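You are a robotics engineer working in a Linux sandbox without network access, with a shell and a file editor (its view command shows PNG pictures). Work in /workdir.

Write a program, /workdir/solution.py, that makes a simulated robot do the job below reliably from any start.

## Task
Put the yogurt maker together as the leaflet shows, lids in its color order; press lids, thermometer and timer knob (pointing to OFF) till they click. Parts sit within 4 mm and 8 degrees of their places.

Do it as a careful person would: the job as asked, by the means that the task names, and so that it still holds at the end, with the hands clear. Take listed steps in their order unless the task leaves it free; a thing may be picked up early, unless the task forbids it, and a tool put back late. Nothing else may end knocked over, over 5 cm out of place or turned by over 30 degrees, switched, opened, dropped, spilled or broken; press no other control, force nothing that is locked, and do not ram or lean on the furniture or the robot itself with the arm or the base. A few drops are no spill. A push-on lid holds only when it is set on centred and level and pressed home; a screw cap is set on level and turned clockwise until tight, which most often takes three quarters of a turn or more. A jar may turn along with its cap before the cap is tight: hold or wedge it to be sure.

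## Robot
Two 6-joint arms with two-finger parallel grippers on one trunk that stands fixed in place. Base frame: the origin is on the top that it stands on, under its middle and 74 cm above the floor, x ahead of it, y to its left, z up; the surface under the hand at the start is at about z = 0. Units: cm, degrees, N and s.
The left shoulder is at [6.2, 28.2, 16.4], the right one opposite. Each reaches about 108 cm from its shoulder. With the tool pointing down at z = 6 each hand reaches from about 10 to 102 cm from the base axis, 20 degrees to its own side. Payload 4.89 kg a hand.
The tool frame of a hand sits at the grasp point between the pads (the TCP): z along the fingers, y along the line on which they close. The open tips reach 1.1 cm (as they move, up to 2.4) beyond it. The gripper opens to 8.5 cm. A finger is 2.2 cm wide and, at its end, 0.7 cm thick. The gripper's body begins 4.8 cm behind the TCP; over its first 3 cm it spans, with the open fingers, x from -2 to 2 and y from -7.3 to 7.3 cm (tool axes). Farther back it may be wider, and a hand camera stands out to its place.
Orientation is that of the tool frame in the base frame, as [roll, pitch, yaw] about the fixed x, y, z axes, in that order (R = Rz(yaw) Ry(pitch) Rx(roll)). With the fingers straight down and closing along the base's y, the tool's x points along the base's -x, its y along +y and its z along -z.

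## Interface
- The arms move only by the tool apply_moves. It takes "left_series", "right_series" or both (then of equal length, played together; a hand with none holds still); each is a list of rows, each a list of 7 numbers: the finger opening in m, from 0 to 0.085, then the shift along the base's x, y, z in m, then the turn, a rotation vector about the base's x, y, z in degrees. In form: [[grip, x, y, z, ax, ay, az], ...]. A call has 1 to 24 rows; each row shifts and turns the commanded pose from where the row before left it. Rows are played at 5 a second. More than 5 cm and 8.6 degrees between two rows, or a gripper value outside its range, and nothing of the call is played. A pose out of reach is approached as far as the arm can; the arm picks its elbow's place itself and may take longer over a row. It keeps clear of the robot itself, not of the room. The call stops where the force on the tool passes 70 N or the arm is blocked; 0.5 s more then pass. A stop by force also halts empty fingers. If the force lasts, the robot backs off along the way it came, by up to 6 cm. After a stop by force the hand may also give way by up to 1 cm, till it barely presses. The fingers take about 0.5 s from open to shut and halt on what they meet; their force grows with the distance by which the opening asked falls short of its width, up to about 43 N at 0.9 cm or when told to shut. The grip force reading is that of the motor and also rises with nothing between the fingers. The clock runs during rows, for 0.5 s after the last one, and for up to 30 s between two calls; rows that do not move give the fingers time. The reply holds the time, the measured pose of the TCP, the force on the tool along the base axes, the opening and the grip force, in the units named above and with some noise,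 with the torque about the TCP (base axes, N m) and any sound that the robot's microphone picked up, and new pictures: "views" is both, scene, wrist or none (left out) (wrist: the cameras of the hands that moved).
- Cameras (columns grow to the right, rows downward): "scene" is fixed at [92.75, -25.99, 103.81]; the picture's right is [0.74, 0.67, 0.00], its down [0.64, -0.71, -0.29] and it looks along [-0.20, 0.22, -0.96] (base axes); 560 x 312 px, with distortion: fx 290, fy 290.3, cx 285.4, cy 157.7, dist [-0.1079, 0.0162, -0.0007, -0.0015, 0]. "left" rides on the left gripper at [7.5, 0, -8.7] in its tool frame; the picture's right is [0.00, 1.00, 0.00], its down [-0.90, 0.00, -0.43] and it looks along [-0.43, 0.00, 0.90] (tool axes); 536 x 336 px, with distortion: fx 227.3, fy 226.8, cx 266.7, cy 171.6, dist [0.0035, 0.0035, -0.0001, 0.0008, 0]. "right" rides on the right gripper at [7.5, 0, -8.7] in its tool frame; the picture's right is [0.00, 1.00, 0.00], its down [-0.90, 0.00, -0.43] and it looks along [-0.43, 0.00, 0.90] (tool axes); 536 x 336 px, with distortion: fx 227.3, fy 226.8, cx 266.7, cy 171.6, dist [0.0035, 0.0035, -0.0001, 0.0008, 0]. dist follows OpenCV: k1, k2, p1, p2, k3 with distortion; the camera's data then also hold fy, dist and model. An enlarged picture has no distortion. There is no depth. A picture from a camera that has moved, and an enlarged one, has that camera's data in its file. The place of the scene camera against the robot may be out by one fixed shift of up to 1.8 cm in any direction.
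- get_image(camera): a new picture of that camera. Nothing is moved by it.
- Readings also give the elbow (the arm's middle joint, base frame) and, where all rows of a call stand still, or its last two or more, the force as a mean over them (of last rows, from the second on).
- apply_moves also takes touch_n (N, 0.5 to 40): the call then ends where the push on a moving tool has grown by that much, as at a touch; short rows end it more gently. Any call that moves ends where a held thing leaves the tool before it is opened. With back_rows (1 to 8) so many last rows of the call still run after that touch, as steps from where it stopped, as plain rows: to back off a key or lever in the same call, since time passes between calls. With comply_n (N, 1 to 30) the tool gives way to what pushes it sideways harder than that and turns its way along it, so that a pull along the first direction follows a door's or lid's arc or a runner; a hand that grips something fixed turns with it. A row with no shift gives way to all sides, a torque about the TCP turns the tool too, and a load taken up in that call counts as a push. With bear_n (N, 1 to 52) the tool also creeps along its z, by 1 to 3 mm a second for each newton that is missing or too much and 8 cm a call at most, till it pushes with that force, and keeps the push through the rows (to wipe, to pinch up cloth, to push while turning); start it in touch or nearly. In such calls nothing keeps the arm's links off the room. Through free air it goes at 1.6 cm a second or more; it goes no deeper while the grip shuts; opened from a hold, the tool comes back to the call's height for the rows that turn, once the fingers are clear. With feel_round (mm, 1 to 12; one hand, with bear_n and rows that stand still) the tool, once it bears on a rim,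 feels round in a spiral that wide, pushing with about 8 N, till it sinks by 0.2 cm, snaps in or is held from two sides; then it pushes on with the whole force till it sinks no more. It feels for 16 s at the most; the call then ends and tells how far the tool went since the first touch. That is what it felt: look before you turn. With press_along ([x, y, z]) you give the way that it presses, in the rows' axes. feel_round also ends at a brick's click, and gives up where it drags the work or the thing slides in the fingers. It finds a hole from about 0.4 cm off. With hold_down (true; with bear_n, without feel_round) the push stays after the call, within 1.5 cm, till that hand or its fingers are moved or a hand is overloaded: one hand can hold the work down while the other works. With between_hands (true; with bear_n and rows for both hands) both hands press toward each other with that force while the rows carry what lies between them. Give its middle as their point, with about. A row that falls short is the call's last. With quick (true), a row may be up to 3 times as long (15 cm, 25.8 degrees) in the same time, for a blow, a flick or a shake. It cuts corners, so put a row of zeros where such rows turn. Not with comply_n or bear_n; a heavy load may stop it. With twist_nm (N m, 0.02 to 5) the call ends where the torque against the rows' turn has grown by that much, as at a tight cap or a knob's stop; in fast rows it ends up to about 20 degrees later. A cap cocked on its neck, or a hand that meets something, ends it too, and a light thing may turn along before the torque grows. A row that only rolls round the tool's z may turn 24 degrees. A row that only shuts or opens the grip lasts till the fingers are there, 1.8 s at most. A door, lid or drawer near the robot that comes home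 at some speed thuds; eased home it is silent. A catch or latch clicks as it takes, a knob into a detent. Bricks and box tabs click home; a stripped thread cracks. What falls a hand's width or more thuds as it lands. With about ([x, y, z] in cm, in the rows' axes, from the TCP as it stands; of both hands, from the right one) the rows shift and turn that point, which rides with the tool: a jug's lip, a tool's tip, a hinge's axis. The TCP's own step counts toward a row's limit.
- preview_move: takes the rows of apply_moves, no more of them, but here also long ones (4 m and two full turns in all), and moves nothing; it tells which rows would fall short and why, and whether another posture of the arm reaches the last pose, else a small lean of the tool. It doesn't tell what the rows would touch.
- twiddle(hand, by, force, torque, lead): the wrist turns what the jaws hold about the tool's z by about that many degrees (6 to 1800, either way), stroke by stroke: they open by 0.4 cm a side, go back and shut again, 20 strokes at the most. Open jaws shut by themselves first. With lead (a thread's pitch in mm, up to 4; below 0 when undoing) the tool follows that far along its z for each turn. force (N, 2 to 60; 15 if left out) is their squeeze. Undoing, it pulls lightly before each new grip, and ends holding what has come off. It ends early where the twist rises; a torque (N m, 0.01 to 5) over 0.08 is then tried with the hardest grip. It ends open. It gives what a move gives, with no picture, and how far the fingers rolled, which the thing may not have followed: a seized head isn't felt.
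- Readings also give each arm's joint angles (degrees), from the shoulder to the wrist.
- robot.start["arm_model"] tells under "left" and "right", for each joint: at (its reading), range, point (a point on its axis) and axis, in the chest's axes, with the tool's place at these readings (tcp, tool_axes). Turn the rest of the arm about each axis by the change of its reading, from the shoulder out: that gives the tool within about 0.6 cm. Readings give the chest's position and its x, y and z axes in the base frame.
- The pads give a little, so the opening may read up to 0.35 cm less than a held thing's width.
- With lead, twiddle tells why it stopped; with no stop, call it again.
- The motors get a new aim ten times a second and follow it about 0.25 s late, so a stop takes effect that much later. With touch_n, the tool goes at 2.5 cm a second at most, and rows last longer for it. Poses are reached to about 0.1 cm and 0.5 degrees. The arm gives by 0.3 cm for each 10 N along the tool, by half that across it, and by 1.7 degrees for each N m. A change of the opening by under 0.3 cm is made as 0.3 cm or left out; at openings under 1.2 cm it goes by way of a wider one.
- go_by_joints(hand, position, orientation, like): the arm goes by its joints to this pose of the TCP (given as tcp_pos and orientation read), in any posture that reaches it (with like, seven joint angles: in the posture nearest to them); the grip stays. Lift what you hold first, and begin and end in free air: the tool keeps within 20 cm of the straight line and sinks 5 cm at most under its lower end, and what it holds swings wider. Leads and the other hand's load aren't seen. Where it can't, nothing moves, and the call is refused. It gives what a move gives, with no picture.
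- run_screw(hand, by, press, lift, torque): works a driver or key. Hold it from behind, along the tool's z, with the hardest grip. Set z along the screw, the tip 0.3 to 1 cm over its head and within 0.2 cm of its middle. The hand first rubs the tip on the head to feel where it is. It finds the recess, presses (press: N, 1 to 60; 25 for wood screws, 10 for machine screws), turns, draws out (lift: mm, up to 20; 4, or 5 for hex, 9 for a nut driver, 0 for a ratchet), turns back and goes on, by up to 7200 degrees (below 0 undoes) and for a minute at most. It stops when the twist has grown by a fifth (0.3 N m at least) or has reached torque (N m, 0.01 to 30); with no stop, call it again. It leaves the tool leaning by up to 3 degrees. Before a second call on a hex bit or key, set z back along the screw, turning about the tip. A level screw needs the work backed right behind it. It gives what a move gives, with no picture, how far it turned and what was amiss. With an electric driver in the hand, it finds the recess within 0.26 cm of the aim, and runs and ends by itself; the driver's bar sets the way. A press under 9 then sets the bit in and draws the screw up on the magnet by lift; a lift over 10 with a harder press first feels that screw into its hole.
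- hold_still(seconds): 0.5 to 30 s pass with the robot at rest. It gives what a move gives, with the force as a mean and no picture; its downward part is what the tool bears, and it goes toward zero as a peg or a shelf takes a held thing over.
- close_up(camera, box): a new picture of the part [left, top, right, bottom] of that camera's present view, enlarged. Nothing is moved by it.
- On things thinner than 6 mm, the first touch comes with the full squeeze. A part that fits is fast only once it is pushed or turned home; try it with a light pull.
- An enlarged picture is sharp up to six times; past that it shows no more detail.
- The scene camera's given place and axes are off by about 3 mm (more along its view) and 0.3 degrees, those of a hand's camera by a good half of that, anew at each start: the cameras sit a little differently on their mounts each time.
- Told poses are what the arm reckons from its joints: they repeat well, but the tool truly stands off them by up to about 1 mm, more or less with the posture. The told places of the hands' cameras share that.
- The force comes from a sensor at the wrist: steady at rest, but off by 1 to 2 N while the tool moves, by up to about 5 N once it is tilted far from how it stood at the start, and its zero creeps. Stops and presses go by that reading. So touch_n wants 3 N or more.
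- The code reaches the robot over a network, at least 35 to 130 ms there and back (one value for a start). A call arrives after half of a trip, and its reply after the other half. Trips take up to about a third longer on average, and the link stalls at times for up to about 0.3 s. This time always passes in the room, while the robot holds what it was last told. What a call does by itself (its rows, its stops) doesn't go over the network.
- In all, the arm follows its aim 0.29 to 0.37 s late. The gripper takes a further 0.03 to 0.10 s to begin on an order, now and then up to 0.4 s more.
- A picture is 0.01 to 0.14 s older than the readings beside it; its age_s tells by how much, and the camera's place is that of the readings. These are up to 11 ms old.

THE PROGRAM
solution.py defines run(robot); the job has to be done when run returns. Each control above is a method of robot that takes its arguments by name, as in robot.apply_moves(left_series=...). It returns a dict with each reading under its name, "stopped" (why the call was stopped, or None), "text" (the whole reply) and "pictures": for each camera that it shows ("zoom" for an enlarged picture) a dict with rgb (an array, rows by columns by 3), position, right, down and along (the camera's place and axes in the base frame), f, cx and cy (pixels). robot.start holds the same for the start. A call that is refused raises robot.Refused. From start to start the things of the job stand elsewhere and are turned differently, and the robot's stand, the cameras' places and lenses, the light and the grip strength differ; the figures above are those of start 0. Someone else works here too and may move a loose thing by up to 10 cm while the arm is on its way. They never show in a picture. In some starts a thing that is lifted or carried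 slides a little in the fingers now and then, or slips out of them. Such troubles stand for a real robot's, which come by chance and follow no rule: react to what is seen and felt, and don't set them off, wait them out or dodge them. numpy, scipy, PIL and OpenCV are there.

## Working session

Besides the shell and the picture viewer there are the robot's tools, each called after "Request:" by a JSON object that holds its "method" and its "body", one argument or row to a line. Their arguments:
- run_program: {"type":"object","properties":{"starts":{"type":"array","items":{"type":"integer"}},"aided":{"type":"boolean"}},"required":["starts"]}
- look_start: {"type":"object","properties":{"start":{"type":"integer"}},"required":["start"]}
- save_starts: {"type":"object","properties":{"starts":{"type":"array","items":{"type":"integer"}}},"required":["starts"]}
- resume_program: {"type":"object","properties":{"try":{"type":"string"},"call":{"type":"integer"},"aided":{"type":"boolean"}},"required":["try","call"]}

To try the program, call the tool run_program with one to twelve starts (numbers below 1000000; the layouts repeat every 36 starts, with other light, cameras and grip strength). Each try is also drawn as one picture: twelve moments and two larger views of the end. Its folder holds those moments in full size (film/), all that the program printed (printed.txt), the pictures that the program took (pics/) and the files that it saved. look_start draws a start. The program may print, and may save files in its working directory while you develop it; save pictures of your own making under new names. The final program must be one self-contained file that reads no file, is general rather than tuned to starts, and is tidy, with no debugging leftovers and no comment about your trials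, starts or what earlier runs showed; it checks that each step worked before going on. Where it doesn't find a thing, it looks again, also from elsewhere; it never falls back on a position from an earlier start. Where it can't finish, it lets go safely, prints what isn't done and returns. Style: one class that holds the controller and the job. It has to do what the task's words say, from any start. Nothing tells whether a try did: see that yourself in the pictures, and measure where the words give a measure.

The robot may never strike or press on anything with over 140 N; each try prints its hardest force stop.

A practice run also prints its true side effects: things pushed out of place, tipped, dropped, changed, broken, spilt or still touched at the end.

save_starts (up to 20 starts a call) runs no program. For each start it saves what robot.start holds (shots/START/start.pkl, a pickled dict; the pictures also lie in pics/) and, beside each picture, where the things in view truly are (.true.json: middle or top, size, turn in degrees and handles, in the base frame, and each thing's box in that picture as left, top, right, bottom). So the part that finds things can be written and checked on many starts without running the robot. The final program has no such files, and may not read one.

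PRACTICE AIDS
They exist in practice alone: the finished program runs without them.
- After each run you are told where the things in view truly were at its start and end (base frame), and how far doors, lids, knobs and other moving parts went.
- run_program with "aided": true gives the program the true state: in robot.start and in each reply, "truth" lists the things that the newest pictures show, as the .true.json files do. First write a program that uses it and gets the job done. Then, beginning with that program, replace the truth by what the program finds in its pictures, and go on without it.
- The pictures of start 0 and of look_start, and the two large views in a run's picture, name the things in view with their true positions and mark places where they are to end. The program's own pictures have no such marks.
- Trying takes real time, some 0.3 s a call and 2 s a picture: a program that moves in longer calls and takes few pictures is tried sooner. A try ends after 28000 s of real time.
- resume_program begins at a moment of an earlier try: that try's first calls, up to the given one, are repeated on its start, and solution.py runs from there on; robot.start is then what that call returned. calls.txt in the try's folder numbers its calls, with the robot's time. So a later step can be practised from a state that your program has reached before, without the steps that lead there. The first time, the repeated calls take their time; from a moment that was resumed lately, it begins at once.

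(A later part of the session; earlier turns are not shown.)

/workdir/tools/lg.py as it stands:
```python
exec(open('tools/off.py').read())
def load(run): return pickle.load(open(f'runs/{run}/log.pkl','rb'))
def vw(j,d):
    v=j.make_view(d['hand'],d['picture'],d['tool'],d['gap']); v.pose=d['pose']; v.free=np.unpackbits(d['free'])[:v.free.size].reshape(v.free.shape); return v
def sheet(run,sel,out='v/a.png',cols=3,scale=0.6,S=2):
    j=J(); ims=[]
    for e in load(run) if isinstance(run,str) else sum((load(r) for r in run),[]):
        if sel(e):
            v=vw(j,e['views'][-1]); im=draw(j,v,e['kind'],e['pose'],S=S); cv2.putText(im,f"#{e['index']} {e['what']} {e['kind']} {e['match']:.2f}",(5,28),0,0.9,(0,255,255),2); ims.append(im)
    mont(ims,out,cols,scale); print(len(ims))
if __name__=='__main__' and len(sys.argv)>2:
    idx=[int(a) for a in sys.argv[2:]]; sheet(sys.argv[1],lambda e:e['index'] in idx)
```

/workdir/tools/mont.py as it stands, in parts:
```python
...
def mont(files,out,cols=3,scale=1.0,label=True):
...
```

Request:
{"method": "run_program", "body": {
  "starts": [5,0,35,15],
  "aided": true
}}

```text
start 5: the program crashed; ended at 429 s after 281 calls; force stops 0; side effects: none; picture: runs/012_start5/film.png
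truly, at the start (base frame, cm): yogurt maker base middle [58.5, 4.9, 2.9], turned 93.0 degrees; jar rack middle [49.2, -26.9, 2.8], turned 96.0 degrees; yogurt jar middle [71.5, -31.4, 3.9], turned -142.0 degrees; yogurt jar middle [62.5, -33.3, 3.9], turned 96.0 degrees; yogurt jar middle [68.0, -24.0, 3.9], turned 13.0 degrees; yogurt jar middle [61.6, -25.5, 3.9], turned 96.0 degrees; yogurt jar middle [68.6, -16.8, 3.9], turned 96.0 degrees; yogurt jar middle [60.8, -17.6, 3.9], turned 96.0 degrees; clear cover middle [49.3, 32.0, 4.4], turned 90.0 degrees; red jar lid middle [62.2, 31.0, 1.1], turned 90.0 degrees; red jar lid middle [70.0, 39.0, 1.1], turned 90.0 degrees; yellow jar lid middle [70.0, 23.0, 1.1], turned 90.0 degrees; yellow jar lid middle [62.2, 39.0, 1.1], turned 90.0 degrees; blue jar lid middle [70.0, 31.0, 1.1], turned 90.0 degrees; blue jar lid middle [62.2, 23.0, 1.1], turned 90.0 degrees; dial thermometer middle [67.3, 45.8, 3.4], turned 90.0 degrees
truly, at the end (base frame, cm): yogurt maker base middle [58.5, 4.9, 2.9], turned 93.0 degrees; jar rack middle [56.6, 4.6, 4.5], turned 93.0 degrees; yogurt jar middle [60.2, 12.9, 6.1], turned -168.0 degrees; yogurt jar middle [52.9, 11.6, 5.9], turned 84.0 degrees; yogurt jar middle [60.4, 4.8, 5.6], turned 33.0 degrees; yogurt jar middle [52.5, 4.6, 5.6], turned 46.0 degrees; yogurt jar middle [60.7, -2.5, 5.6], turned 14.0 degrees; yogurt jar middle [52.9, -2.7, 5.6], turned 176.0 degrees; clear cover middle [49.3, 32.0, 4.4], turned 90.0 degrees; red jar lid middle [62.2, 31.0, 1.1], turned 90.0 degrees; red jar lid middle [70.0, 39.0, 1.1], turned 90.0 degrees; yellow jar lid middle [70.0, 23.0, 1.1], turned 90.0 degrees; yellow jar lid middle [62.2, 39.0, 1.1], turned 90.0 degrees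; blue jar lid middle [70.0, 31.0, 1.1], turned 90.0 degrees; blue jar lid middle [62.2, 23.0, 1.1], turned 90.0 degrees; dial thermometer middle [67.3, 45.8, 3.4], turned 90.0 degrees
 jar at [51.07 12.32  6.19] yaw -35.6 tilt 3.0 m0.61 s0.67 err [-0.46  0.36 -2.31] yaw 132.4 truetilt 23
  #83 c254 check_load jar at [51.07 12.33  6.2 ] yaw -35.6 tilt 3.0 m0.61 s0.67 err [-0.46  0.36 -2.3 ] yaw 132.4 truetilt 23
  SLID [ 0.91 -0.17  0.44] [ 0.37  2.7  -0.  ] gap 4.65
Trying again: a pose is out of reach
  #85 c261 search-survey jar at [65.83 -5.88  0.5 ] yaw 0.0 tilt 0.0 m0.22 s0.00 err [ 5.13 -3.38 -1.7 ] yaw -14.0 truetilt 0
  #85 c261 search-survey jar at [61.83 -5.26  0.5 ] yaw 0.0 tilt 0.0 m0.19 s0.00 err [ 1.13 -2.76 -1.7 ] yaw -14.0 truetilt 0
  #87 c265 search-survey jar at [65.83 -5.88  0.5 ] yaw 0.0 tilt 0.0 m0.22 s0.00 err [ 5.13 -3.38 -1.7 ] yaw -14.0 truetilt 0
  #87 c265 search-survey jar at [61.83 -5.26  0.5 ] yaw 0.0 tilt 0.0 m0.19 s0.00 err [ 1.13 -2.76 -1.7 ] yaw -14.0 truetilt 0
Trying again: no jar is in sight
  #89 c271 search-survey jar at [65.83 -5.76  0.5 ] yaw 0.0 tilt 0.0 m0.22 s0.00 err [ 5.13 -3.26 -1.7 ] yaw -14.0 truetilt 0
  #89 c271 search-survey jar at [61.83 -5.26  0.5 ] yaw 0.0 tilt 0.0 m0.18 s0.00 err [ 1.13 -2.76 -1.7 ] yaw -14.0 truetilt 0
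  #91 c275 search-survey jar at [65.7  -5.88  0.5 ] yaw 0.0 tilt 0.0 m0.22 s0.00 err [ 5.   -3.38 -1.7 ] yaw -14.0 truetilt 0
  #91 c275 search-survey jar at [61.83 -5.26  0.5 ] yaw 0.0 tilt 0.0 m0.20 s0.00 err [ 1.13 -2.76 -1.7 ] yaw -14.0 truetilt 0
Trying again: no jar is in sight
  #93 c281 search-survey jar at [65.83 -5.88  0.5 ] yaw 0.0 tilt 0.0 m0.21 s0.00 err [ 5.13 -3.38 -1.7 ] yaw -14.0 truetilt 0
  #93 c281 search-survey jar at [61.83 -5.26  0.5 ] yaw 0.0 tilt 0.0 m0.19 s0.00 err [ 1.13 -2.76 -1.7 ] yaw -14.0 truetilt 0
Traceback (most recent call last):
  File "solution.py", line 1038, in run
    YogurtMakerJob(Spy(robot)).run()
    ~~~~~~~~~~~~~~~~~~~~~~~~~~~~~~^^
  File "solution.py", line 965, in run
    jars = [self.fit("jar", rack, frame((*hole, 0))) for hole in HOLES]
            ~~~~~~~~^^^^^^^^^^^^^^^^^^^^^^^^^^^^^^^^
  File "solution.py", line 1018, in fit
    part = super().fit(*a); print(f"DONE {part.kind} c{self.robot.calls} t={self.reply['time_s']} in base {carry(inverse(self.base.pose), part.pose[:3, 3])}")
  File "solution.py", line 958, in fit
    raise RuntimeError("gave up on the " + kind)
RuntimeError: gave up on the jar

start 0: the program crashed; ended at 294 s after 205 calls; force stops 0; side effects: none; picture: runs/012_start0/film.png
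truly, at the start (base frame, cm): yogurt maker base middle [62.0, -0.7, 2.9], turned 91.0 degrees; jar rack middle [53.8, -31.2, 2.8], turned 94.0 degrees; yogurt jar middle [74.7, -37.5, 3.9], turned 94.0 degrees; yogurt jar middle [66.9, -38.1, 3.9], turned 94.0 degrees; yogurt jar middle [74.2, -29.6, 3.9], turned 94.0 degrees; yogurt jar middle [66.3, -30.2, 3.9], turned 94.0 degrees; yogurt jar middle [73.6, -21.8, 3.9], turned 94.0 degrees; yogurt jar middle [65.7, -22.3, 3.9], turned 94.0 degrees; clear cover middle [54.1, 28.4, 4.4], turned 87.0 degrees; red jar lid middle [66.9, 26.6, 1.1], turned 87.0 degrees; red jar lid middle [75.2, 34.1, 1.1], turned 87.0 degrees; yellow jar lid middle [74.3, 18.2, 1.1], turned 87.0 degrees; yellow jar lid middle [67.4, 34.6, 1.1], turned 87.0 degrees; blue jar lid middle [74.7, 26.2, 1.1], turned 87.0 degrees; blue jar lid middle [66.5, 18.6, 1.1], turned 87.0 degrees; dial thermometer middle [77.7, 39.6, 2.2], turned -92.0 degrees
truly, at the end (base frame, cm): yogurt maker base middle [62.0, -0.7, 2.9], turned 91.0 degrees; jar rack middle [60.0, -0.6, 4.5], turned 91.0 degrees; yogurt jar middle [74.7, -37.5, 3.9], turned 94.0 degrees; yogurt jar middle [66.9, -38.1, 3.9], turned 94.0 degrees; yogurt jar middle [59.8, -1.0, 8.1], turned 21.0 degrees; yogurt jar middle [64.8, -0.9, 6.7], turned -17.0 degrees; yogurt jar middle [55.8, 0.1, 5.9], turned -168.0 degrees; yogurt jar middle [56.7, -7.9, 5.9], turned -175.0 degrees; clear cover middle [54.1, 28.4, 4.4], turned 87.0 degrees; red jar lid middle [66.9, 26.6, 1.1], turned 87.0 degrees; red jar lid middle [75.2, 34.1, 1.1], turned 87.0 degrees; yellow jar lid middle [74.3, 18.2, 1.1], turned 87.0 degrees; yellow jar lid middle [67.4, 34.6, 1.1], turned 87.0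 degrees; blue jar lid middle [74.7, 26.2, 1.1], turned 87.0 degrees; blue jar lid middle [66.5, 18.6, 1.1], turned 87.0 degrees; dial thermometer middle [77.7, 39.6, 2.2], turned -92.0 degrees
[-0.04 -0.13  0.11] [0.62 1.01 0.  ] gap 4.72
  #63 c194 find_seat rack at [59.76 -0.99  2.2 ] yaw 91.0 tilt 0.0 m0.52 s0.58 err [-0.34 -0.39 -0.  ] yaw 0.0 truetilt 0
  #64 c198 check_load jar at [56.14 -8.04  6.59] yaw 79.5 tilt 0.2 m0.27 s0.73 err [ 0.54  0.57 -1.71] yaw -98.5 truetilt 22
  #64 c198 check_load jar at [55.98 -8.01  6.62] yaw 79.5 tilt 1.6 m0.29 s0.77 err [ 0.48  0.58 -1.69] yaw -98.5 truetilt 22
  #64 c198 check_load jar at [56.15 -8.08  5.87] yaw 79.5 tilt 2.6 m0.31 s0.73 err [ 0.41  0.47 -2.43] yaw -98.5 truetilt 22
  #64 c198 check_load jar at [55.45 -8.73  6.47] yaw 79.5 tilt 2.2 m0.21 s0.68 err [-0.17  0.   -1.83] yaw -98.5 truetilt 22
  #64 c198 check_load jar at [55.86 -8.35  5.94] yaw 79.5 tilt 3.5 m0.33 s0.68 err [ 0.12  0.1  -2.37] yaw -98.5 truetilt 22
  SLID [-0.31  0.05  0.  ] [-0. -0. -0.] gap 4.64
Trying again: a pose is out of reach
  #66 c205 search-survey jar at [ 66.97 -37.95   0.5 ] yaw 0.0 tilt 0.0 m0.95 s0.00 err [0.07 0.15 0.  ] yaw -94.0 truetilt 0
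  #66 c205 search-survey jar at [ 74.84 -37.32   0.5 ] yaw 0.0 tilt 0.0 m0.56 s0.00 err [0.14 0.18 0.  ] yaw -94.0 truetilt 0
  #66 c205 search-survey jar at [ 68.97 -11.7    0.5 ] yaw 0.0 tilt 0.0 m0.20 s0.00 err [  4.17 -10.8   -2.8 ] yaw 17.0 truetilt 92
  #66 c205 search-survey jar at [ 65.09 -11.07   0.5 ] yaw 0.0 tilt 0.0 m0.14 s0.00 err [ 8.39 -3.17 -2.  ] yaw 175.0 truetilt 56
  #66 c205 search-survey jar at [ 55.22 -11.2    0.5 ] yaw 0.0 tilt 0.0 m0.12 s0.00 err [-1.48 -3.3  -2.  ] yaw 175.0 truetilt 56
  #66 c205 search-survey jar at [68.59 -9.7   0.5 ] yaw 0.0 tilt 0.0 m0.09 s0.00 err [ 3.79 -8.8  -2.8 ] yaw 17.0 truetilt 92
Traceback (most recent call last):
  File "solution.py", line 1038, in run
    YogurtMakerJob(Spy(robot)).run()
    ~~~~~~~~~~~~~~~~~~~~~~~~~~~~~~^^
  File "solution.py", line 965, in run
    jars = [self.fit("jar", rack, frame((*hole, 0))) for hole in HOLES]
            ~~~~~~~~^^^^^^^^^^^^^^^^^^^^^^^^^^^^^^^^
  File "solution.py", line 1018, in fit
    part = super().fit(*a); print(f"DONE {part.kind} c{self.robot.calls} t={self.reply['time_s']} in base {carry(inverse(self.base.pose), part.pose[:3, 3])}")
  File "solution.py", line 958, in fit
    raise RuntimeError("gave up on the " + kind)
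RuntimeError: gave up on the jar

start 35: the program crashed; ended at 796 s after 551 calls; force stops 0; side effects: none; picture: runs/012_start35/film.png
truly, at the start (base frame, cm): yogurt maker base middle [62.1, -1.1, 2.9], turned -6.0 degrees; jar rack middle [54.9, -28.5, 2.8], turned 83.0 degrees; yogurt jar middle [74.2, -38.6, 3.9], turned 83.0 degrees; yogurt jar middle [66.4, -37.6, 3.9], turned 83.0 degrees; yogurt jar middle [75.1, -30.7, 3.9], turned 83.0 degrees; yogurt jar middle [67.3, -29.8, 3.9], turned 83.0 degrees; yogurt jar middle [76.0, -22.9, 3.9], turned 83.0 degrees; yogurt jar middle [68.2, -22.0, 3.9], turned 83.0 degrees; clear cover middle [54.6, 26.8, 4.4], turned 92.0 degrees; red jar lid middle [67.6, 26.2, 1.1], turned 92.0 degrees; red jar lid middle [75.1, 34.5, 1.1], turned 92.0 degrees; yellow jar lid middle [75.7, 18.5, 1.1], turned 92.0 degrees; yellow jar lid middle [67.3, 34.2, 1.1], turned 92.0 degrees; blue jar lid middle [75.4, 26.5, 1.1], turned 92.0 degrees; blue jar lid middle [67.9, 18.2, 1.1], turned 92.0 degrees; dial thermometer middle [75.9, 46.3, 3.0], turned 165.0 degrees
truly, at the end (base frame, cm): yogurt maker base middle [62.2, -1.1, 2.9], turned -6.0 degrees; jar rack middle [62.4, 1.1, 4.5], turned -6.0 degrees; yogurt jar middle [69.1, -3.6, 5.6], turned 28.0 degrees; yogurt jar middle [70.0, 4.0, 5.6], turned 128.0 degrees; yogurt jar middle [62.0, -2.8, 5.6], turned 43.0 degrees; yogurt jar middle [62.8, 5.1, 5.6], turned 43.0 degrees; yogurt jar middle [54.8, -2.1, 5.6], turned 88.0 degrees; yogurt jar middle [55.8, 5.9, 5.6], turned -7.0 degrees; clear cover middle [62.7, 1.0, 9.2], turned -6.0 degrees; red jar lid middle [55.8, 5.9, 8.7], turned 92.0 degrees; red jar lid middle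 [54.8, -2.1, 8.7], turned 114.0 degrees; yellow jar lid middle [62.8, 5.1, 8.7], turned 122.0 degrees; yellow jar lid middle [62.0, -2.8, 8.7], turned 92.0 degrees; blue jar lid middle [69.1, -3.6, 8.7], turned 92.0 degrees; blue jar lid middle [70.0, 4.0, 8.7], turned 92.0 degrees; dial thermometer middle [76.0, 46.3, 3.0], turned 166.0 degrees
meter at [73.26 41.92  1.  ] yaw 180.0 tilt 145.0 m0.55 s0.00 err [-4.18 -4.38  0.05] yaw 14.0 truetilt 146
  #140 c529 sight thermometer at [72.54 42.    1.74] yaw -179.8 tilt 151.2 m0.34 s1.00 err [-4.61 -3.97  0.93] yaw 14.2 truetilt 146
Trying again: the thermometer is not where it was
  #142 c535 search-survey thermometer at [71.63 41.67  1.  ] yaw -135.0 tilt 145.0 m0.49 s0.00 err [-5.38 -5.64  0.05] yaw 59.0 truetilt 146
  #142 c535 search-survey holder at [72.26 41.17  0.5 ] yaw 0.0 tilt 0.0 m0.87 s0.00 
  #143 c537 search-sight thermometer at [73.26 41.92  1.  ] yaw 180.0 tilt 145.0 m0.54 s0.00 err [-4.18 -4.38  0.05] yaw 14.0 truetilt 146
  #143 c537 sight thermometer at [72.67 42.19  1.65] yaw 179.9 tilt 149.9 m0.40 s1.00 err [-4.57 -4.21  0.82] yaw 13.9 truetilt 146
Trying again: the thermometer is not where it was
  #145 c543 search-survey thermometer at [71.63 41.67  1.  ] yaw -135.0 tilt 145.0 m0.50 s0.00 err [-5.38 -5.64  0.05] yaw 59.0 truetilt 146
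  #145 c543 search-survey holder at [72.26 41.17  0.5 ] yaw 0.0 tilt 0.0 m0.85 s0.00 
  #146 c545 search-sight thermometer at [73.13 41.8   1.  ] yaw 180.0 tilt 145.0 m0.52 s0.00 err [-4.3  -4.5   0.05] yaw 14.0 truetilt 146
  #146 c545 sight thermometer at [72.77 42.14  1.46] yaw -179.9 tilt 150.7 m0.47 s1.00 err [-4.45 -4.22  0.64] yaw 14.1 truetilt 146
Trying again: the thermometer is not where it was
  #148 c551 search-survey thermometer at [76.13 44.92  1.  ] yaw 90.0 tilt 145.0 m0.49 s0.00 err [0.13 0.06 0.05] yaw -76.0 truetilt 146
  #148 c551 search-survey holder at [72.26 41.17  0.5 ] yaw 0.0 tilt 0.0 m0.87 s0.00 
Traceback (most recent call last):
  File "solution.py", line 1038, in run
    YogurtMakerJob(Spy(robot)).run()
    ~~~~~~~~~~~~~~~~~~~~~~~~~~~~~~^^
  File "solution.py", line 969, in run
    self.fit("thermometer", cover, frame((GROMMET_X, 0, GROMMET_H + HEAD_H)))
    ~~~~~~~~^^^^^^^^^^^^^^^^^^^^^^^^^^^^^^^^^^^^^^^^^^^^^^^^^^^^^^^^^^^^^^^^^
  File "solution.py", line 1018, in fit
    part = super().fit(*a); print(f"DONE {part.kind} c{self.robot.calls} t={self.reply['time_s']} in base {carry(inverse(self.base.pose), part.pose[:3, 3])}")
  File "solution.py", line 958, in fit
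    raise RuntimeError("gave up on the " + kind)
RuntimeError: gave up on the thermometer

start 15: the program crashed; ended at 323 s after 210 calls; force stops 0; side effects: yog jar3 on the floor; yog jar2 broken; yog jar4 broken; picture: runs/012_start15/film.png
truly, at the start (base frame, cm): yogurt maker base middle [48.0, 3.5, 2.9], turned -87.0 degrees; jar rack middle [39.7, -27.4, 2.8], turned 96.0 degrees; yogurt jar middle [60.8, -33.2, 3.9], turned 96.0 degrees; yogurt jar middle [52.9, -34.0, 3.9], turned 96.0 degrees; yogurt jar middle [58.9, -24.8, 3.9], turned -149.0 degrees; yogurt jar middle [52.2, -26.1, 3.9], turned 96.0 degrees; yogurt jar middle [59.3, -17.5, 3.9], turned 96.0 degrees; yogurt jar middle [51.4, -18.3, 3.9], turned 96.0 degrees; clear cover middle [39.3, 32.0, 4.4], turned 90.0 degrees; red jar lid middle [52.2, 31.0, 1.1], turned 90.0 degrees; red jar lid middle [60.0, 39.0, 1.1], turned 90.0 degrees; yellow jar lid middle [60.0, 23.0, 1.1], turned 90.0 degrees; yellow jar lid middle [51.5, 40.6, 1.1], turned -3.0 degrees; blue jar lid middle [60.0, 31.0, 1.1], turned 90.0 degrees; blue jar lid middle [52.2, 23.0, 1.1], turned 90.0 degrees; dial thermometer middle [57.3, 45.8, 3.4], turned 90.0 degrees
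truly, at the end (base frame, cm): yogurt maker base middle [48.0, 3.5, 2.9], turned -87.0 degrees; jar rack middle [50.2, 3.5, 4.5], turned 93.0 degrees; yogurt jar middle [60.4, -30.2, 3.9], turned 96.0 degrees; yogurt jar middle [52.9, -34.0, 3.9], turned 96.0 degrees; yogurt jar middle [-561.7, -1164.4, -6077.1], turned 159.0 degrees; yogurt jar middle [246.4, 129.9, -71.6], turned -145.0 degrees; yogurt jar middle [53.6, 11.4, 5.9], turned 155.0 degrees; clear cover middle [39.3, 32.0, 4.4], turned 90.0 degrees; red jar lid middle [52.2, 31.0, 1.1], turned 90.0 degrees; red jar lid middle [60.0, 39.0, 1.1], turned 90.0 degrees; yellow jar lid middle [60.0, 23.0, 1.1], turned 90.0 degrees; yellow jar lid middle [51.5, 40.6, 1.1], turned -3.0 degrees; blue jar lid middle [60.0, 31.0, 1.1], turned 90.0 degrees; blue jar lid middle [52.2, 23.0, 1.1], turned 90.0 degrees; dial thermometer middle [57.3, 45.8, 3.4], turned 90.0 degrees; timer knob middle [39.8, -4.3, 4.9], turned -88.0 degrees

  #66 c199 find_seat rack at [50.53  3.9   2.2 ] yaw -87.0 tilt 0.0 m0.56 s0.52 err [ 0.33  0.5  -0.  ] yaw 180.0 truetilt 0
  #67 c203 check_load jar at [54.   11.63  6.7 ] yaw 79.9 tilt 0.6 m0.33 s0.78 err [ 0.19  0.46 -2.5 ] yaw -99.1 truetilt 11
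  #67 c203 check_load jar at [53.73 11.21  6.69] yaw 79.9 tilt 4.1 m0.34 s0.78 err [ 0.03  0.23 -2.52] yaw -99.1 truetilt 11
  #67 c203 check_load jar at [54.21 11.4   6.39] yaw 80.0 tilt 1.2 m0.23 s0.73 err [ 0.35  0.16 -2.81] yaw -99.0 truetilt 11
  #67 c203 check_load jar at [54.32 11.18  5.48] yaw 79.9 tilt 1.3 m0.33 s0.78 err [ 0.79 -0.16  2.78] yaw -81.1 truetilt 68
  #67 c203 check_load jar at [53.92 11.16  5.19] yaw 79.9 tilt 1.7 m0.31 s0.78 err [ 0.4  -0.08  2.49] yaw -81.1 truetilt 68
  SLID [-0.29  0.31 -0.  ] [-0. -0.  0.] gap 4.64
Trying again: a pose is out of reach
  HEARD 315.1 ['heard: thud']
  #69 c210 search-survey jar at [ 60.55 -30.31   0.5 ] yaw 0.0 tilt 0.0 m0.92 s0.00 err [ 0.15 -0.11  0.  ] yaw -96.0 truetilt 0
  #69 c210 search-survey jar at [ 53.05 -34.06   0.5 ] yaw 0.0 tilt 0.0 m0.92 s0.00 err [ 0.15 -0.06  0.  ] yaw -96.0 truetilt 0
  #69 c210 search-survey jar at [55.67 -6.18  0.5 ] yaw 0.0 tilt 0.0 m0.10 s0.00 err [  2.07 -17.58  -2.  ] yaw -155.0 truetilt 58
  #69 c210 search-survey jar at [40.67 -8.06  0.5 ] yaw 0.0 tilt 0.0 m0.09 s0.00 err [-12.93 -19.46  -2.  ] yaw -155.0 truetilt 58
  #69 c210 search-survey jar at [36.8  -6.18  0.5 ] yaw 0.0 tilt 0.0 m0.07 s0.00 err [-16.8  -17.58  -2.  ] yaw -155.0 truetilt 58
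  #69 c210 search-survey jar at [40.67 -5.56  0.5 ] yaw 0.0 tilt 0.0 m0.06 s0.00 err [-12.93 -16.96  -2.  ] yaw -155.0 truetilt 58
Traceback (most recent call last):
  File "solution.py", line 1038, in run
    YogurtMakerJob(Spy(robot)).run()
    ~~~~~~~~~~~~~~~~~~~~~~~~~~~~~~^^
  File "solution.py", line 965, in run
    jars = [self.fit("jar", rack, frame((*hole, 0))) for hole in HOLES]
            ~~~~~~~~^^^^^^^^^^^^^^^^^^^^^^^^^^^^^^^^
  File "solution.py", line 1018, in fit
    part = super().fit(*a); print(f"DONE {part.kind} c{self.robot.calls} t={self.reply['time_s']} in base {carry(inverse(self.base.pose), part.pose[:3, 3])}")
  File "solution.py", line 958, in fit
    raise RuntimeError("gave up on the " + kind)
RuntimeError: gave up on the jar
```

```bash
cd /workdir && awk '/TAKE jar/{n++} n>=1' runs/012_start0/printed.txt | cut -c1-170 | head -48; echo ======; awk '/TAKE jar/{n++} n>=1' runs/012_start15/printed.txt | cut -c1-170 | head -40
```

```text
TAKE jar c86 t=133.7 yaw -35 lean 0 room 1.19
  #27 c90 take jar at [ 65.8  -22.26   0.5 ] yaw 0.0 tilt 0.0 m1.00 s1.00 err [0.1  0.04 0.  ] yaw -94.0 truetilt 0
  c91 feel in take left 0.07 F [0.1, 0.3, 0.3]
  #28 c93 take jar at [ 65.79 -22.23   0.5 ] yaw 0.0 tilt 0.0 m0.95 s0.70 err [0.09 0.07 0.  ] yaw -94.0 truetilt 0
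  gap 4.72 held [0.03 0.01 6.03]
  #29 c96 check_load jar at [58.81 -5.85  9.65] yaw 75.0 tilt 0.2 m0.67 s0.70 err [ 0.    0.04 -0.05] yaw -94.0 truetilt 0
  #29 c96 check_load jar at [58.91 -5.84  9.51] yaw 75.0 tilt 1.0 m0.78 s0.73 err [ 0.13  0.12 -0.19] yaw -94.0 truetilt 0
  #29 c96 check_load jar at [58.99 -5.74  9.8 ] yaw 75.1 tilt 4.7 m0.74 s0.68 err [-0.04 -0.01  0.09] yaw -93.9 truetilt 0
  #29 c96 check_load jar at [58.2  -6.33  9.28] yaw 75.1 tilt 4.6 m0.56 s0.72 err [-0.38 -0.27 -0.43] yaw -93.9 truetilt 0
  #29 c96 check_load jar at [58.18 -6.    8.02] yaw 75.4 tilt 9.1 m0.42 s0.85 err [-0.15  0.17 -1.72] yaw -93.6 truetilt 0
  SLID [-0.08 -0.1   0.14] [ 0.41  1.04 -0.  ] gap 4.72
  #30 c97 find_seat rack at [59.66 -0.98  2.2 ] yaw 90.6 tilt 0.0 m0.56 s0.60 err [-0.14 -0.18 -0.  ] yaw -0.4 truetilt 0
  #31 c101 check_load jar at [55.81 -8.35  6.67] yaw 75.0 tilt 0.1 m0.61 s0.72 err [ 0.11  0.15 -0.13] yaw -94.0 truetilt 1
  #31 c101 check_load jar at [55.95 -8.58  6.74] yaw 74.9 tilt 3.3 m0.73 s0.72 err [ 0.1   0.04 -0.06] yaw -94.1 truetilt 1
  #31 c101 check_load jar at [55.95 -8.58  6.75] yaw 74.9 tilt 3.3 m0.73 s0.72 err [ 0.1   0.04 -0.06] yaw -94.1 truetilt 1
  #31 c101 check_load jar at [55.35 -8.6   6.7 ] yaw 75.0 tilt 0.6 m0.37 s0.70 err [-0.32 -0.13 -0.1 ] yaw -94.0 truetilt 1
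  #31 c101 check_load jar at [55.3  -8.74  5.83] yaw 75.2 tilt 4.7 m0.27 s0.77 err [-0.19 -0.06 -0.98] yaw -93.8 truetilt 1
  SLID [ 0.13 -0.26 -0.08] [ 3.19 -0.54  0.  ] gap 4.72
  #32 c103 check_load jar at [58.54 -5.95  9.69] yaw 75.0 tilt 0.3 m0.79 s0.72 err [ 0.15  0.06 -0.11] yaw -94.0 truetilt 3
  load [-0.06 -0.03  0.  ] [ 0. -0. -0.] gap 4.72
  #33 c104 find_seat rack at [59.64 -0.96  2.2 ] yaw 90.5 tilt 0.0 m0.58 s0.58 err [-0.16 -0.16 -0.  ] yaw -0.5 truetilt 0
  #34 c107 check_load jar at [55.81 -8.24  6.69] yaw 75.1 tilt 0.2 m0.82 s0.70 err [ 0.1  -0.03 -0.11] yaw -93.9 truetilt 3
  load [ 0.05  0.   -0.  ] [0. 0. 0.] gap 4.72
  c108 feel in enter left 2.62 F [0.0, 0.1, 0.5]
  #35 c111 check_load jar at [58.53 -5.81  9.76] yaw 74.6 tilt 0.3 m0.79 s0.72 err [ 0.13  0.07 -0.04] yaw -94.4 truetilt 4
  load [-0.05  0.01 -0.  ] [-0.  0.  0.] gap 4.72
  #36 c112 find_seat rack at [59.64 -0.95  2.2 ] yaw 90.6 tilt 0.0 m0.64 s0.59 err [-0.16 -0.15 -0.  ] yaw -0.4 truetilt 0
  #37 c116 check_load jar at [55.89 -8.18  6.71] yaw 75.1 tilt 0.5 m0.87 s0.72 err [ 0.16  0.03 -0.09] yaw -94.9 truetilt 3
  load [-0.03 -0.02  0.  ] [ 0. -0.  0.] gap 4.72
  c117 feel in enter left 2.61 F [0.0, 0.2, 0.8]
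  #38 c120 check_load jar at [58.56 -5.87  9.7 ] yaw 75.1 tilt 0.1 m0.72 s0.72 err [ 0.16  0.12 -0.1 ] yaw -94.9 truetilt 4
  load [-0.02  0.02 -0.  ] [-0.  0. -0.] gap 4.72
  #39 c121 find_seat rack at [59.64 -0.96  2.2 ] yaw 90.5 tilt 0.0 m0.63 s0.58 err [-0.16 -0.16 -0.  ] yaw -0.5 truetilt 0
  #40 c125 check_load jar at [55.81 -8.17  6.72] yaw 75.1 tilt 0.0 m0.89 s0.72 err [ 0.21  0.03 -0.08] yaw -94.9 truetilt 4
  load [0.03 0.   0.  ] [ 0.  0. -0.] gap 4.72
  c126 feel in enter left 2.62 F [-0.1, 0.3, 0.4]
Trying again: the jar does not go onto its seat
  #42 c133 search-survey jar at [ 66.34 -30.07   0.5 ] yaw 0.0 tilt 0.0 m0.95 s0.00 err [0.04 0.13 0.  ] yaw -94.0 truetilt 0
  #42 c133 search-survey jar at [ 66.84 -38.07   0.5 ] yaw 0.0 tilt 0.0 m0.95 s0.00 err [-0.06  0.03  0.  ] yaw -94.0 truetilt 0
  #42 c133 search-survey jar at [ 74.34 -29.7    0.5 ] yaw 0.0 tilt 0.0 m0.95 s0.00 err [ 0.14 -0.1   0.  ] yaw -94.0 truetilt 0
  #42 c133 search-survey jar at [ 73.72 -21.7    0.5 ] yaw 0.0 tilt 0.0 m0.92 s0.00 err [0.12 0.1  0.  ] yaw -94.0 truetilt 0
  #42 c133 search-survey jar at [ 74.97 -37.45   0.5 ] yaw 0.0 tilt 0.0 m0.58 s0.00 err [0.27 0.05 0.  ] yaw -94.0 truetilt 0
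  #42 c133 search-survey jar at [ 68.97 -11.7    0.5 ] yaw 0.0 tilt 0.0 m0.20 s0.00 err [-4.63 10.1   0.  ] yaw -94.0 truetilt 0
  #43 c135 search-sight jar at [ 73.72 -21.82   0.5 ] yaw 0.0 tilt 0.0 m0.97 s0.00 err [ 0.12 -0.02  0.  ] yaw -94.0 truetilt 0
  #43 c135 sight jar at [ 73.68 -21.69   0.5 ] yaw 0.0 tilt 0.0 m1.00 s1.00 err [0.08 0.11 0.  ] yaw -94.0 truetilt 0
TAKE jar c135 t=196.2 yaw -35 lean 0 room 1.26
  #44 c139 take jar at [ 73.69 -21.68   0.5 ] yaw 0.0 tilt 0.0 m1.00 s1.00 err [0.09 0.12 0.  ] yaw -94.0 truetilt 0
  c140 feel in take left -0.08 F [0.0, 0.2, 0.5]
======
TAKE jar c96 t=153.8 yaw -35 lean 0 room 1.35
  #31 c100 take jar at [ 51.47 -18.32   0.5 ] yaw 0.0 tilt 0.0 m1.00 s1.00 err [ 0.07 -0.02  0.  ] yaw -96.0 truetilt 0
  c101 feel in take left -0.08 F [-0.4, -0.2, -0.1]
  #32 c103 take jar at [ 51.49 -18.29   0.5 ] yaw 0.0 tilt 0.0 m0.90 s0.70 err [ 0.09 -0.09  0.  ] yaw -96.0 truetilt 0
  gap 4.72 held [-0.06 -0.03  5.87]
  #33 c106 check_load jar at [56.04 13.31  9.67] yaw 80.5 tilt 0.3 m0.85 s0.68 err [ 0.02 -0.09 -0.03] yaw -95.5 truetilt 0
  #33 c106 check_load jar at [56.2 13.6  9.6] yaw 80.5 tilt 2.5 m0.88 s0.68 err [ 0.13  0.07 -0.1 ] yaw -95.5 truetilt 0
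  #33 c106 check_load jar at [56.2  13.61  9.6 ] yaw 80.5 tilt 2.5 m0.88 s0.68 err [ 0.13  0.08 -0.1 ] yaw -95.5 truetilt 0
  #33 c106 check_load jar at [56.23 13.6   9.59] yaw 80.5 tilt 2.5 m0.88 s0.68 err [ 0.15  0.08 -0.11] yaw -95.5 truetilt 0
  #33 c106 check_load jar at [55.98 13.52  8.72] yaw 80.5 tilt 3.4 m0.29 s0.78 err [ 0.15  0.22 -0.98] yaw -95.5 truetilt 0
  SLID [ 0.18 -0.02  0.  ] [ 0.  0. -0.] gap 4.67
  #34 c107 find_seat rack at [50.13  3.58  2.2 ] yaw -87.0 tilt 0.0 m0.98 s0.49 err [ 0.03 -0.12 -0.  ] yaw 180.0 truetilt 0
  #35 c111 check_load jar at [53.61 11.    6.69] yaw 80.5 tilt 0.2 m0.58 s0.68 err [ 0.02 -0.11 -0.01] yaw -95.5 truetilt 0
  #35 c111 check_load jar at [53.86 11.48  6.54] yaw 80.5 tilt 3.4 m0.74 s0.72 err [ 0.2   0.19 -0.16] yaw -95.5 truetilt 0
  #35 c111 check_load jar at [53.88 11.49  6.53] yaw 80.5 tilt 3.5 m0.75 s0.72 err [ 0.21  0.2  -0.17] yaw -95.5 truetilt 0
  #35 c111 check_load jar at [53.61 11.15  6.74] yaw 80.6 tilt 6.2 m0.54 s0.65 err [-0.23 -0.23  0.02] yaw -95.4 truetilt 0
  #35 c111 check_load jar at [53.4  10.94  4.61] yaw 80.6 tilt 5.0 m0.31 s0.87 err [-0.03  0.08 -2.1 ] yaw -95.4 truetilt 0
  SLID [-0.55  0.12  0.16] [-1.38 -3.08  0.  ] gap 4.67
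  #36 c113 check_load jar at [56.15 13.47  9.62] yaw 79.9 tilt 0.3 m0.86 s0.72 err [ 0.14  0.18 -0.18] yaw -96.1 truetilt 4
  load [0.03 0.01 0.  ] [-0. -0. -0.] gap 4.67
  #37 c114 find_seat rack at [50.13  3.6   2.2 ] yaw -87.0 tilt 0.0 m0.97 s0.56 err [ 0.03 -0.1  -0.  ] yaw 180.0 truetilt 0
  #38 c118 check_load jar at [53.78 10.97  6.75] yaw 80.5 tilt 0.2 m0.64 s0.75 err [ 0.29  0.16 -0.15] yaw -95.5 truetilt 3
  #38 c118 check_load jar at [53.84 11.08  6.7 ] yaw 80.5 tilt 0.9 m0.67 s0.75 err [ 0.33  0.23 -0.2 ] yaw -95.5 truetilt 3
  #38 c118 check_load jar at [53.84 11.08  6.69] yaw 80.5 tilt 0.8 m0.64 s0.75 err [ 0.34  0.23 -0.21] yaw -95.5 truetilt 3
  #38 c118 check_load jar at [53.91 11.13  6.4 ] yaw 80.5 tilt 4.1 m0.30 s0.78 err [ 0.35  0.09 -0.51] yaw -95.5 truetilt 3
  #38 c118 check_load jar at [53.65 10.62  5.78] yaw 80.5 tilt 2.9 m0.27 s0.82 err [ 0.29 -0.09 -1.13] yaw -95.5 truetilt 3
  load [-0.09 -0.06  0.  ] [ 0. -0.  0.] gap 4.67
  c119 feel in enter left 2.50 F [0.7, 0.5, 0.2]
  #39 c122 check_load jar at [56.04 13.5   9.71] yaw 80.5 tilt 0.3 m0.88 s0.70 err [ 0.22  0.21 -0.19] yaw -96.5 truetilt 4
  load [0.05 0.07 0.  ] [ 0. -0. -0.] gap 4.67
  #40 c123 find_seat rack at [50.14  3.6   2.2 ] yaw -87.0 tilt 0.0 m0.98 s0.57 err [ 0.04 -0.1  -0.  ] yaw 180.0 truetilt 0
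  #41 c126 check_load jar at [53.73 10.97  6.73] yaw 80.4 tilt 0.1 m0.70 s0.72 err [ 0.23  0.18 -0.17] yaw -95.6 truetilt 4
  #41 c126 check_load jar at [53.79 11.07  6.68] yaw 80.4 tilt 0.6 m0.70 s0.72 err [ 0.28  0.24 -0.22] yaw -95.6 truetilt 4
  #41 c126 check_load jar at [53.8  11.07  6.68] yaw 80.4 tilt 0.6 m0.70 s0.72 err [ 0.28  0.24 -0.22] yaw -95.6 truetilt 4
  #41 c126 check_load jar at [53.3  10.68  6.81] yaw 80.4 tilt 0.6 m0.48 s0.68 err [-0.18 -0.15 -0.09] yaw -95.6 truetilt 4
  #41 c126 check_load jar at [53.75 11.01  5.36] yaw 80.3 tilt 2.2 m0.27 s0.85 err [ 0.38  0.24 -1.54] yaw -95.7 truetilt 4
  load [-0.05 -0.04 -0.  ] [-0.  0.  0.] gap 4.67
  c127 feel in enter left 2.50 F [-0.1, 0.3, 0.9]
  #42 c130 check_load jar at [56.06 13.52  9.69] yaw 80.4 tilt 0.1 m0.88 s0.72 err [ 0.16  0.22 -0.21] yaw -96.6 truetilt 4
  load [ 0.03  0.09 -0.  ] [0. 0. 0.] gap 4.67
```

```bash
cd /workdir && cat > tools/t6.py <<'E'
exec(open('tools/lg.py').read().split("if __name__")[0])
j=J(); ims=[]
for run,idx in (('012_start0',(27,28,29,31)),('012_start15',(31,32,33,35)),('012_start35',None)):
    L=load(run)
    if idx is None:
        k=[e['index'] for e in L if e['kind']=='jar' and e['what']=='take'][0]; idx=(k,k+1,k+2,k+4)
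    for i in idx:
        e=[e for e in L if e['index']==i][0]; v=vw(j,e['views'][-1]); ims.append(v.rgb[:,:,::-1].astype(np.uint8))
mont(ims,'v/a.png',4,0.95)
E
python3 tools/t6.py; python3 tools/lg.py 012_start0 30 33 && cp v/a.png v/b.png; python3 tools/t6.py
```

```text
2
```

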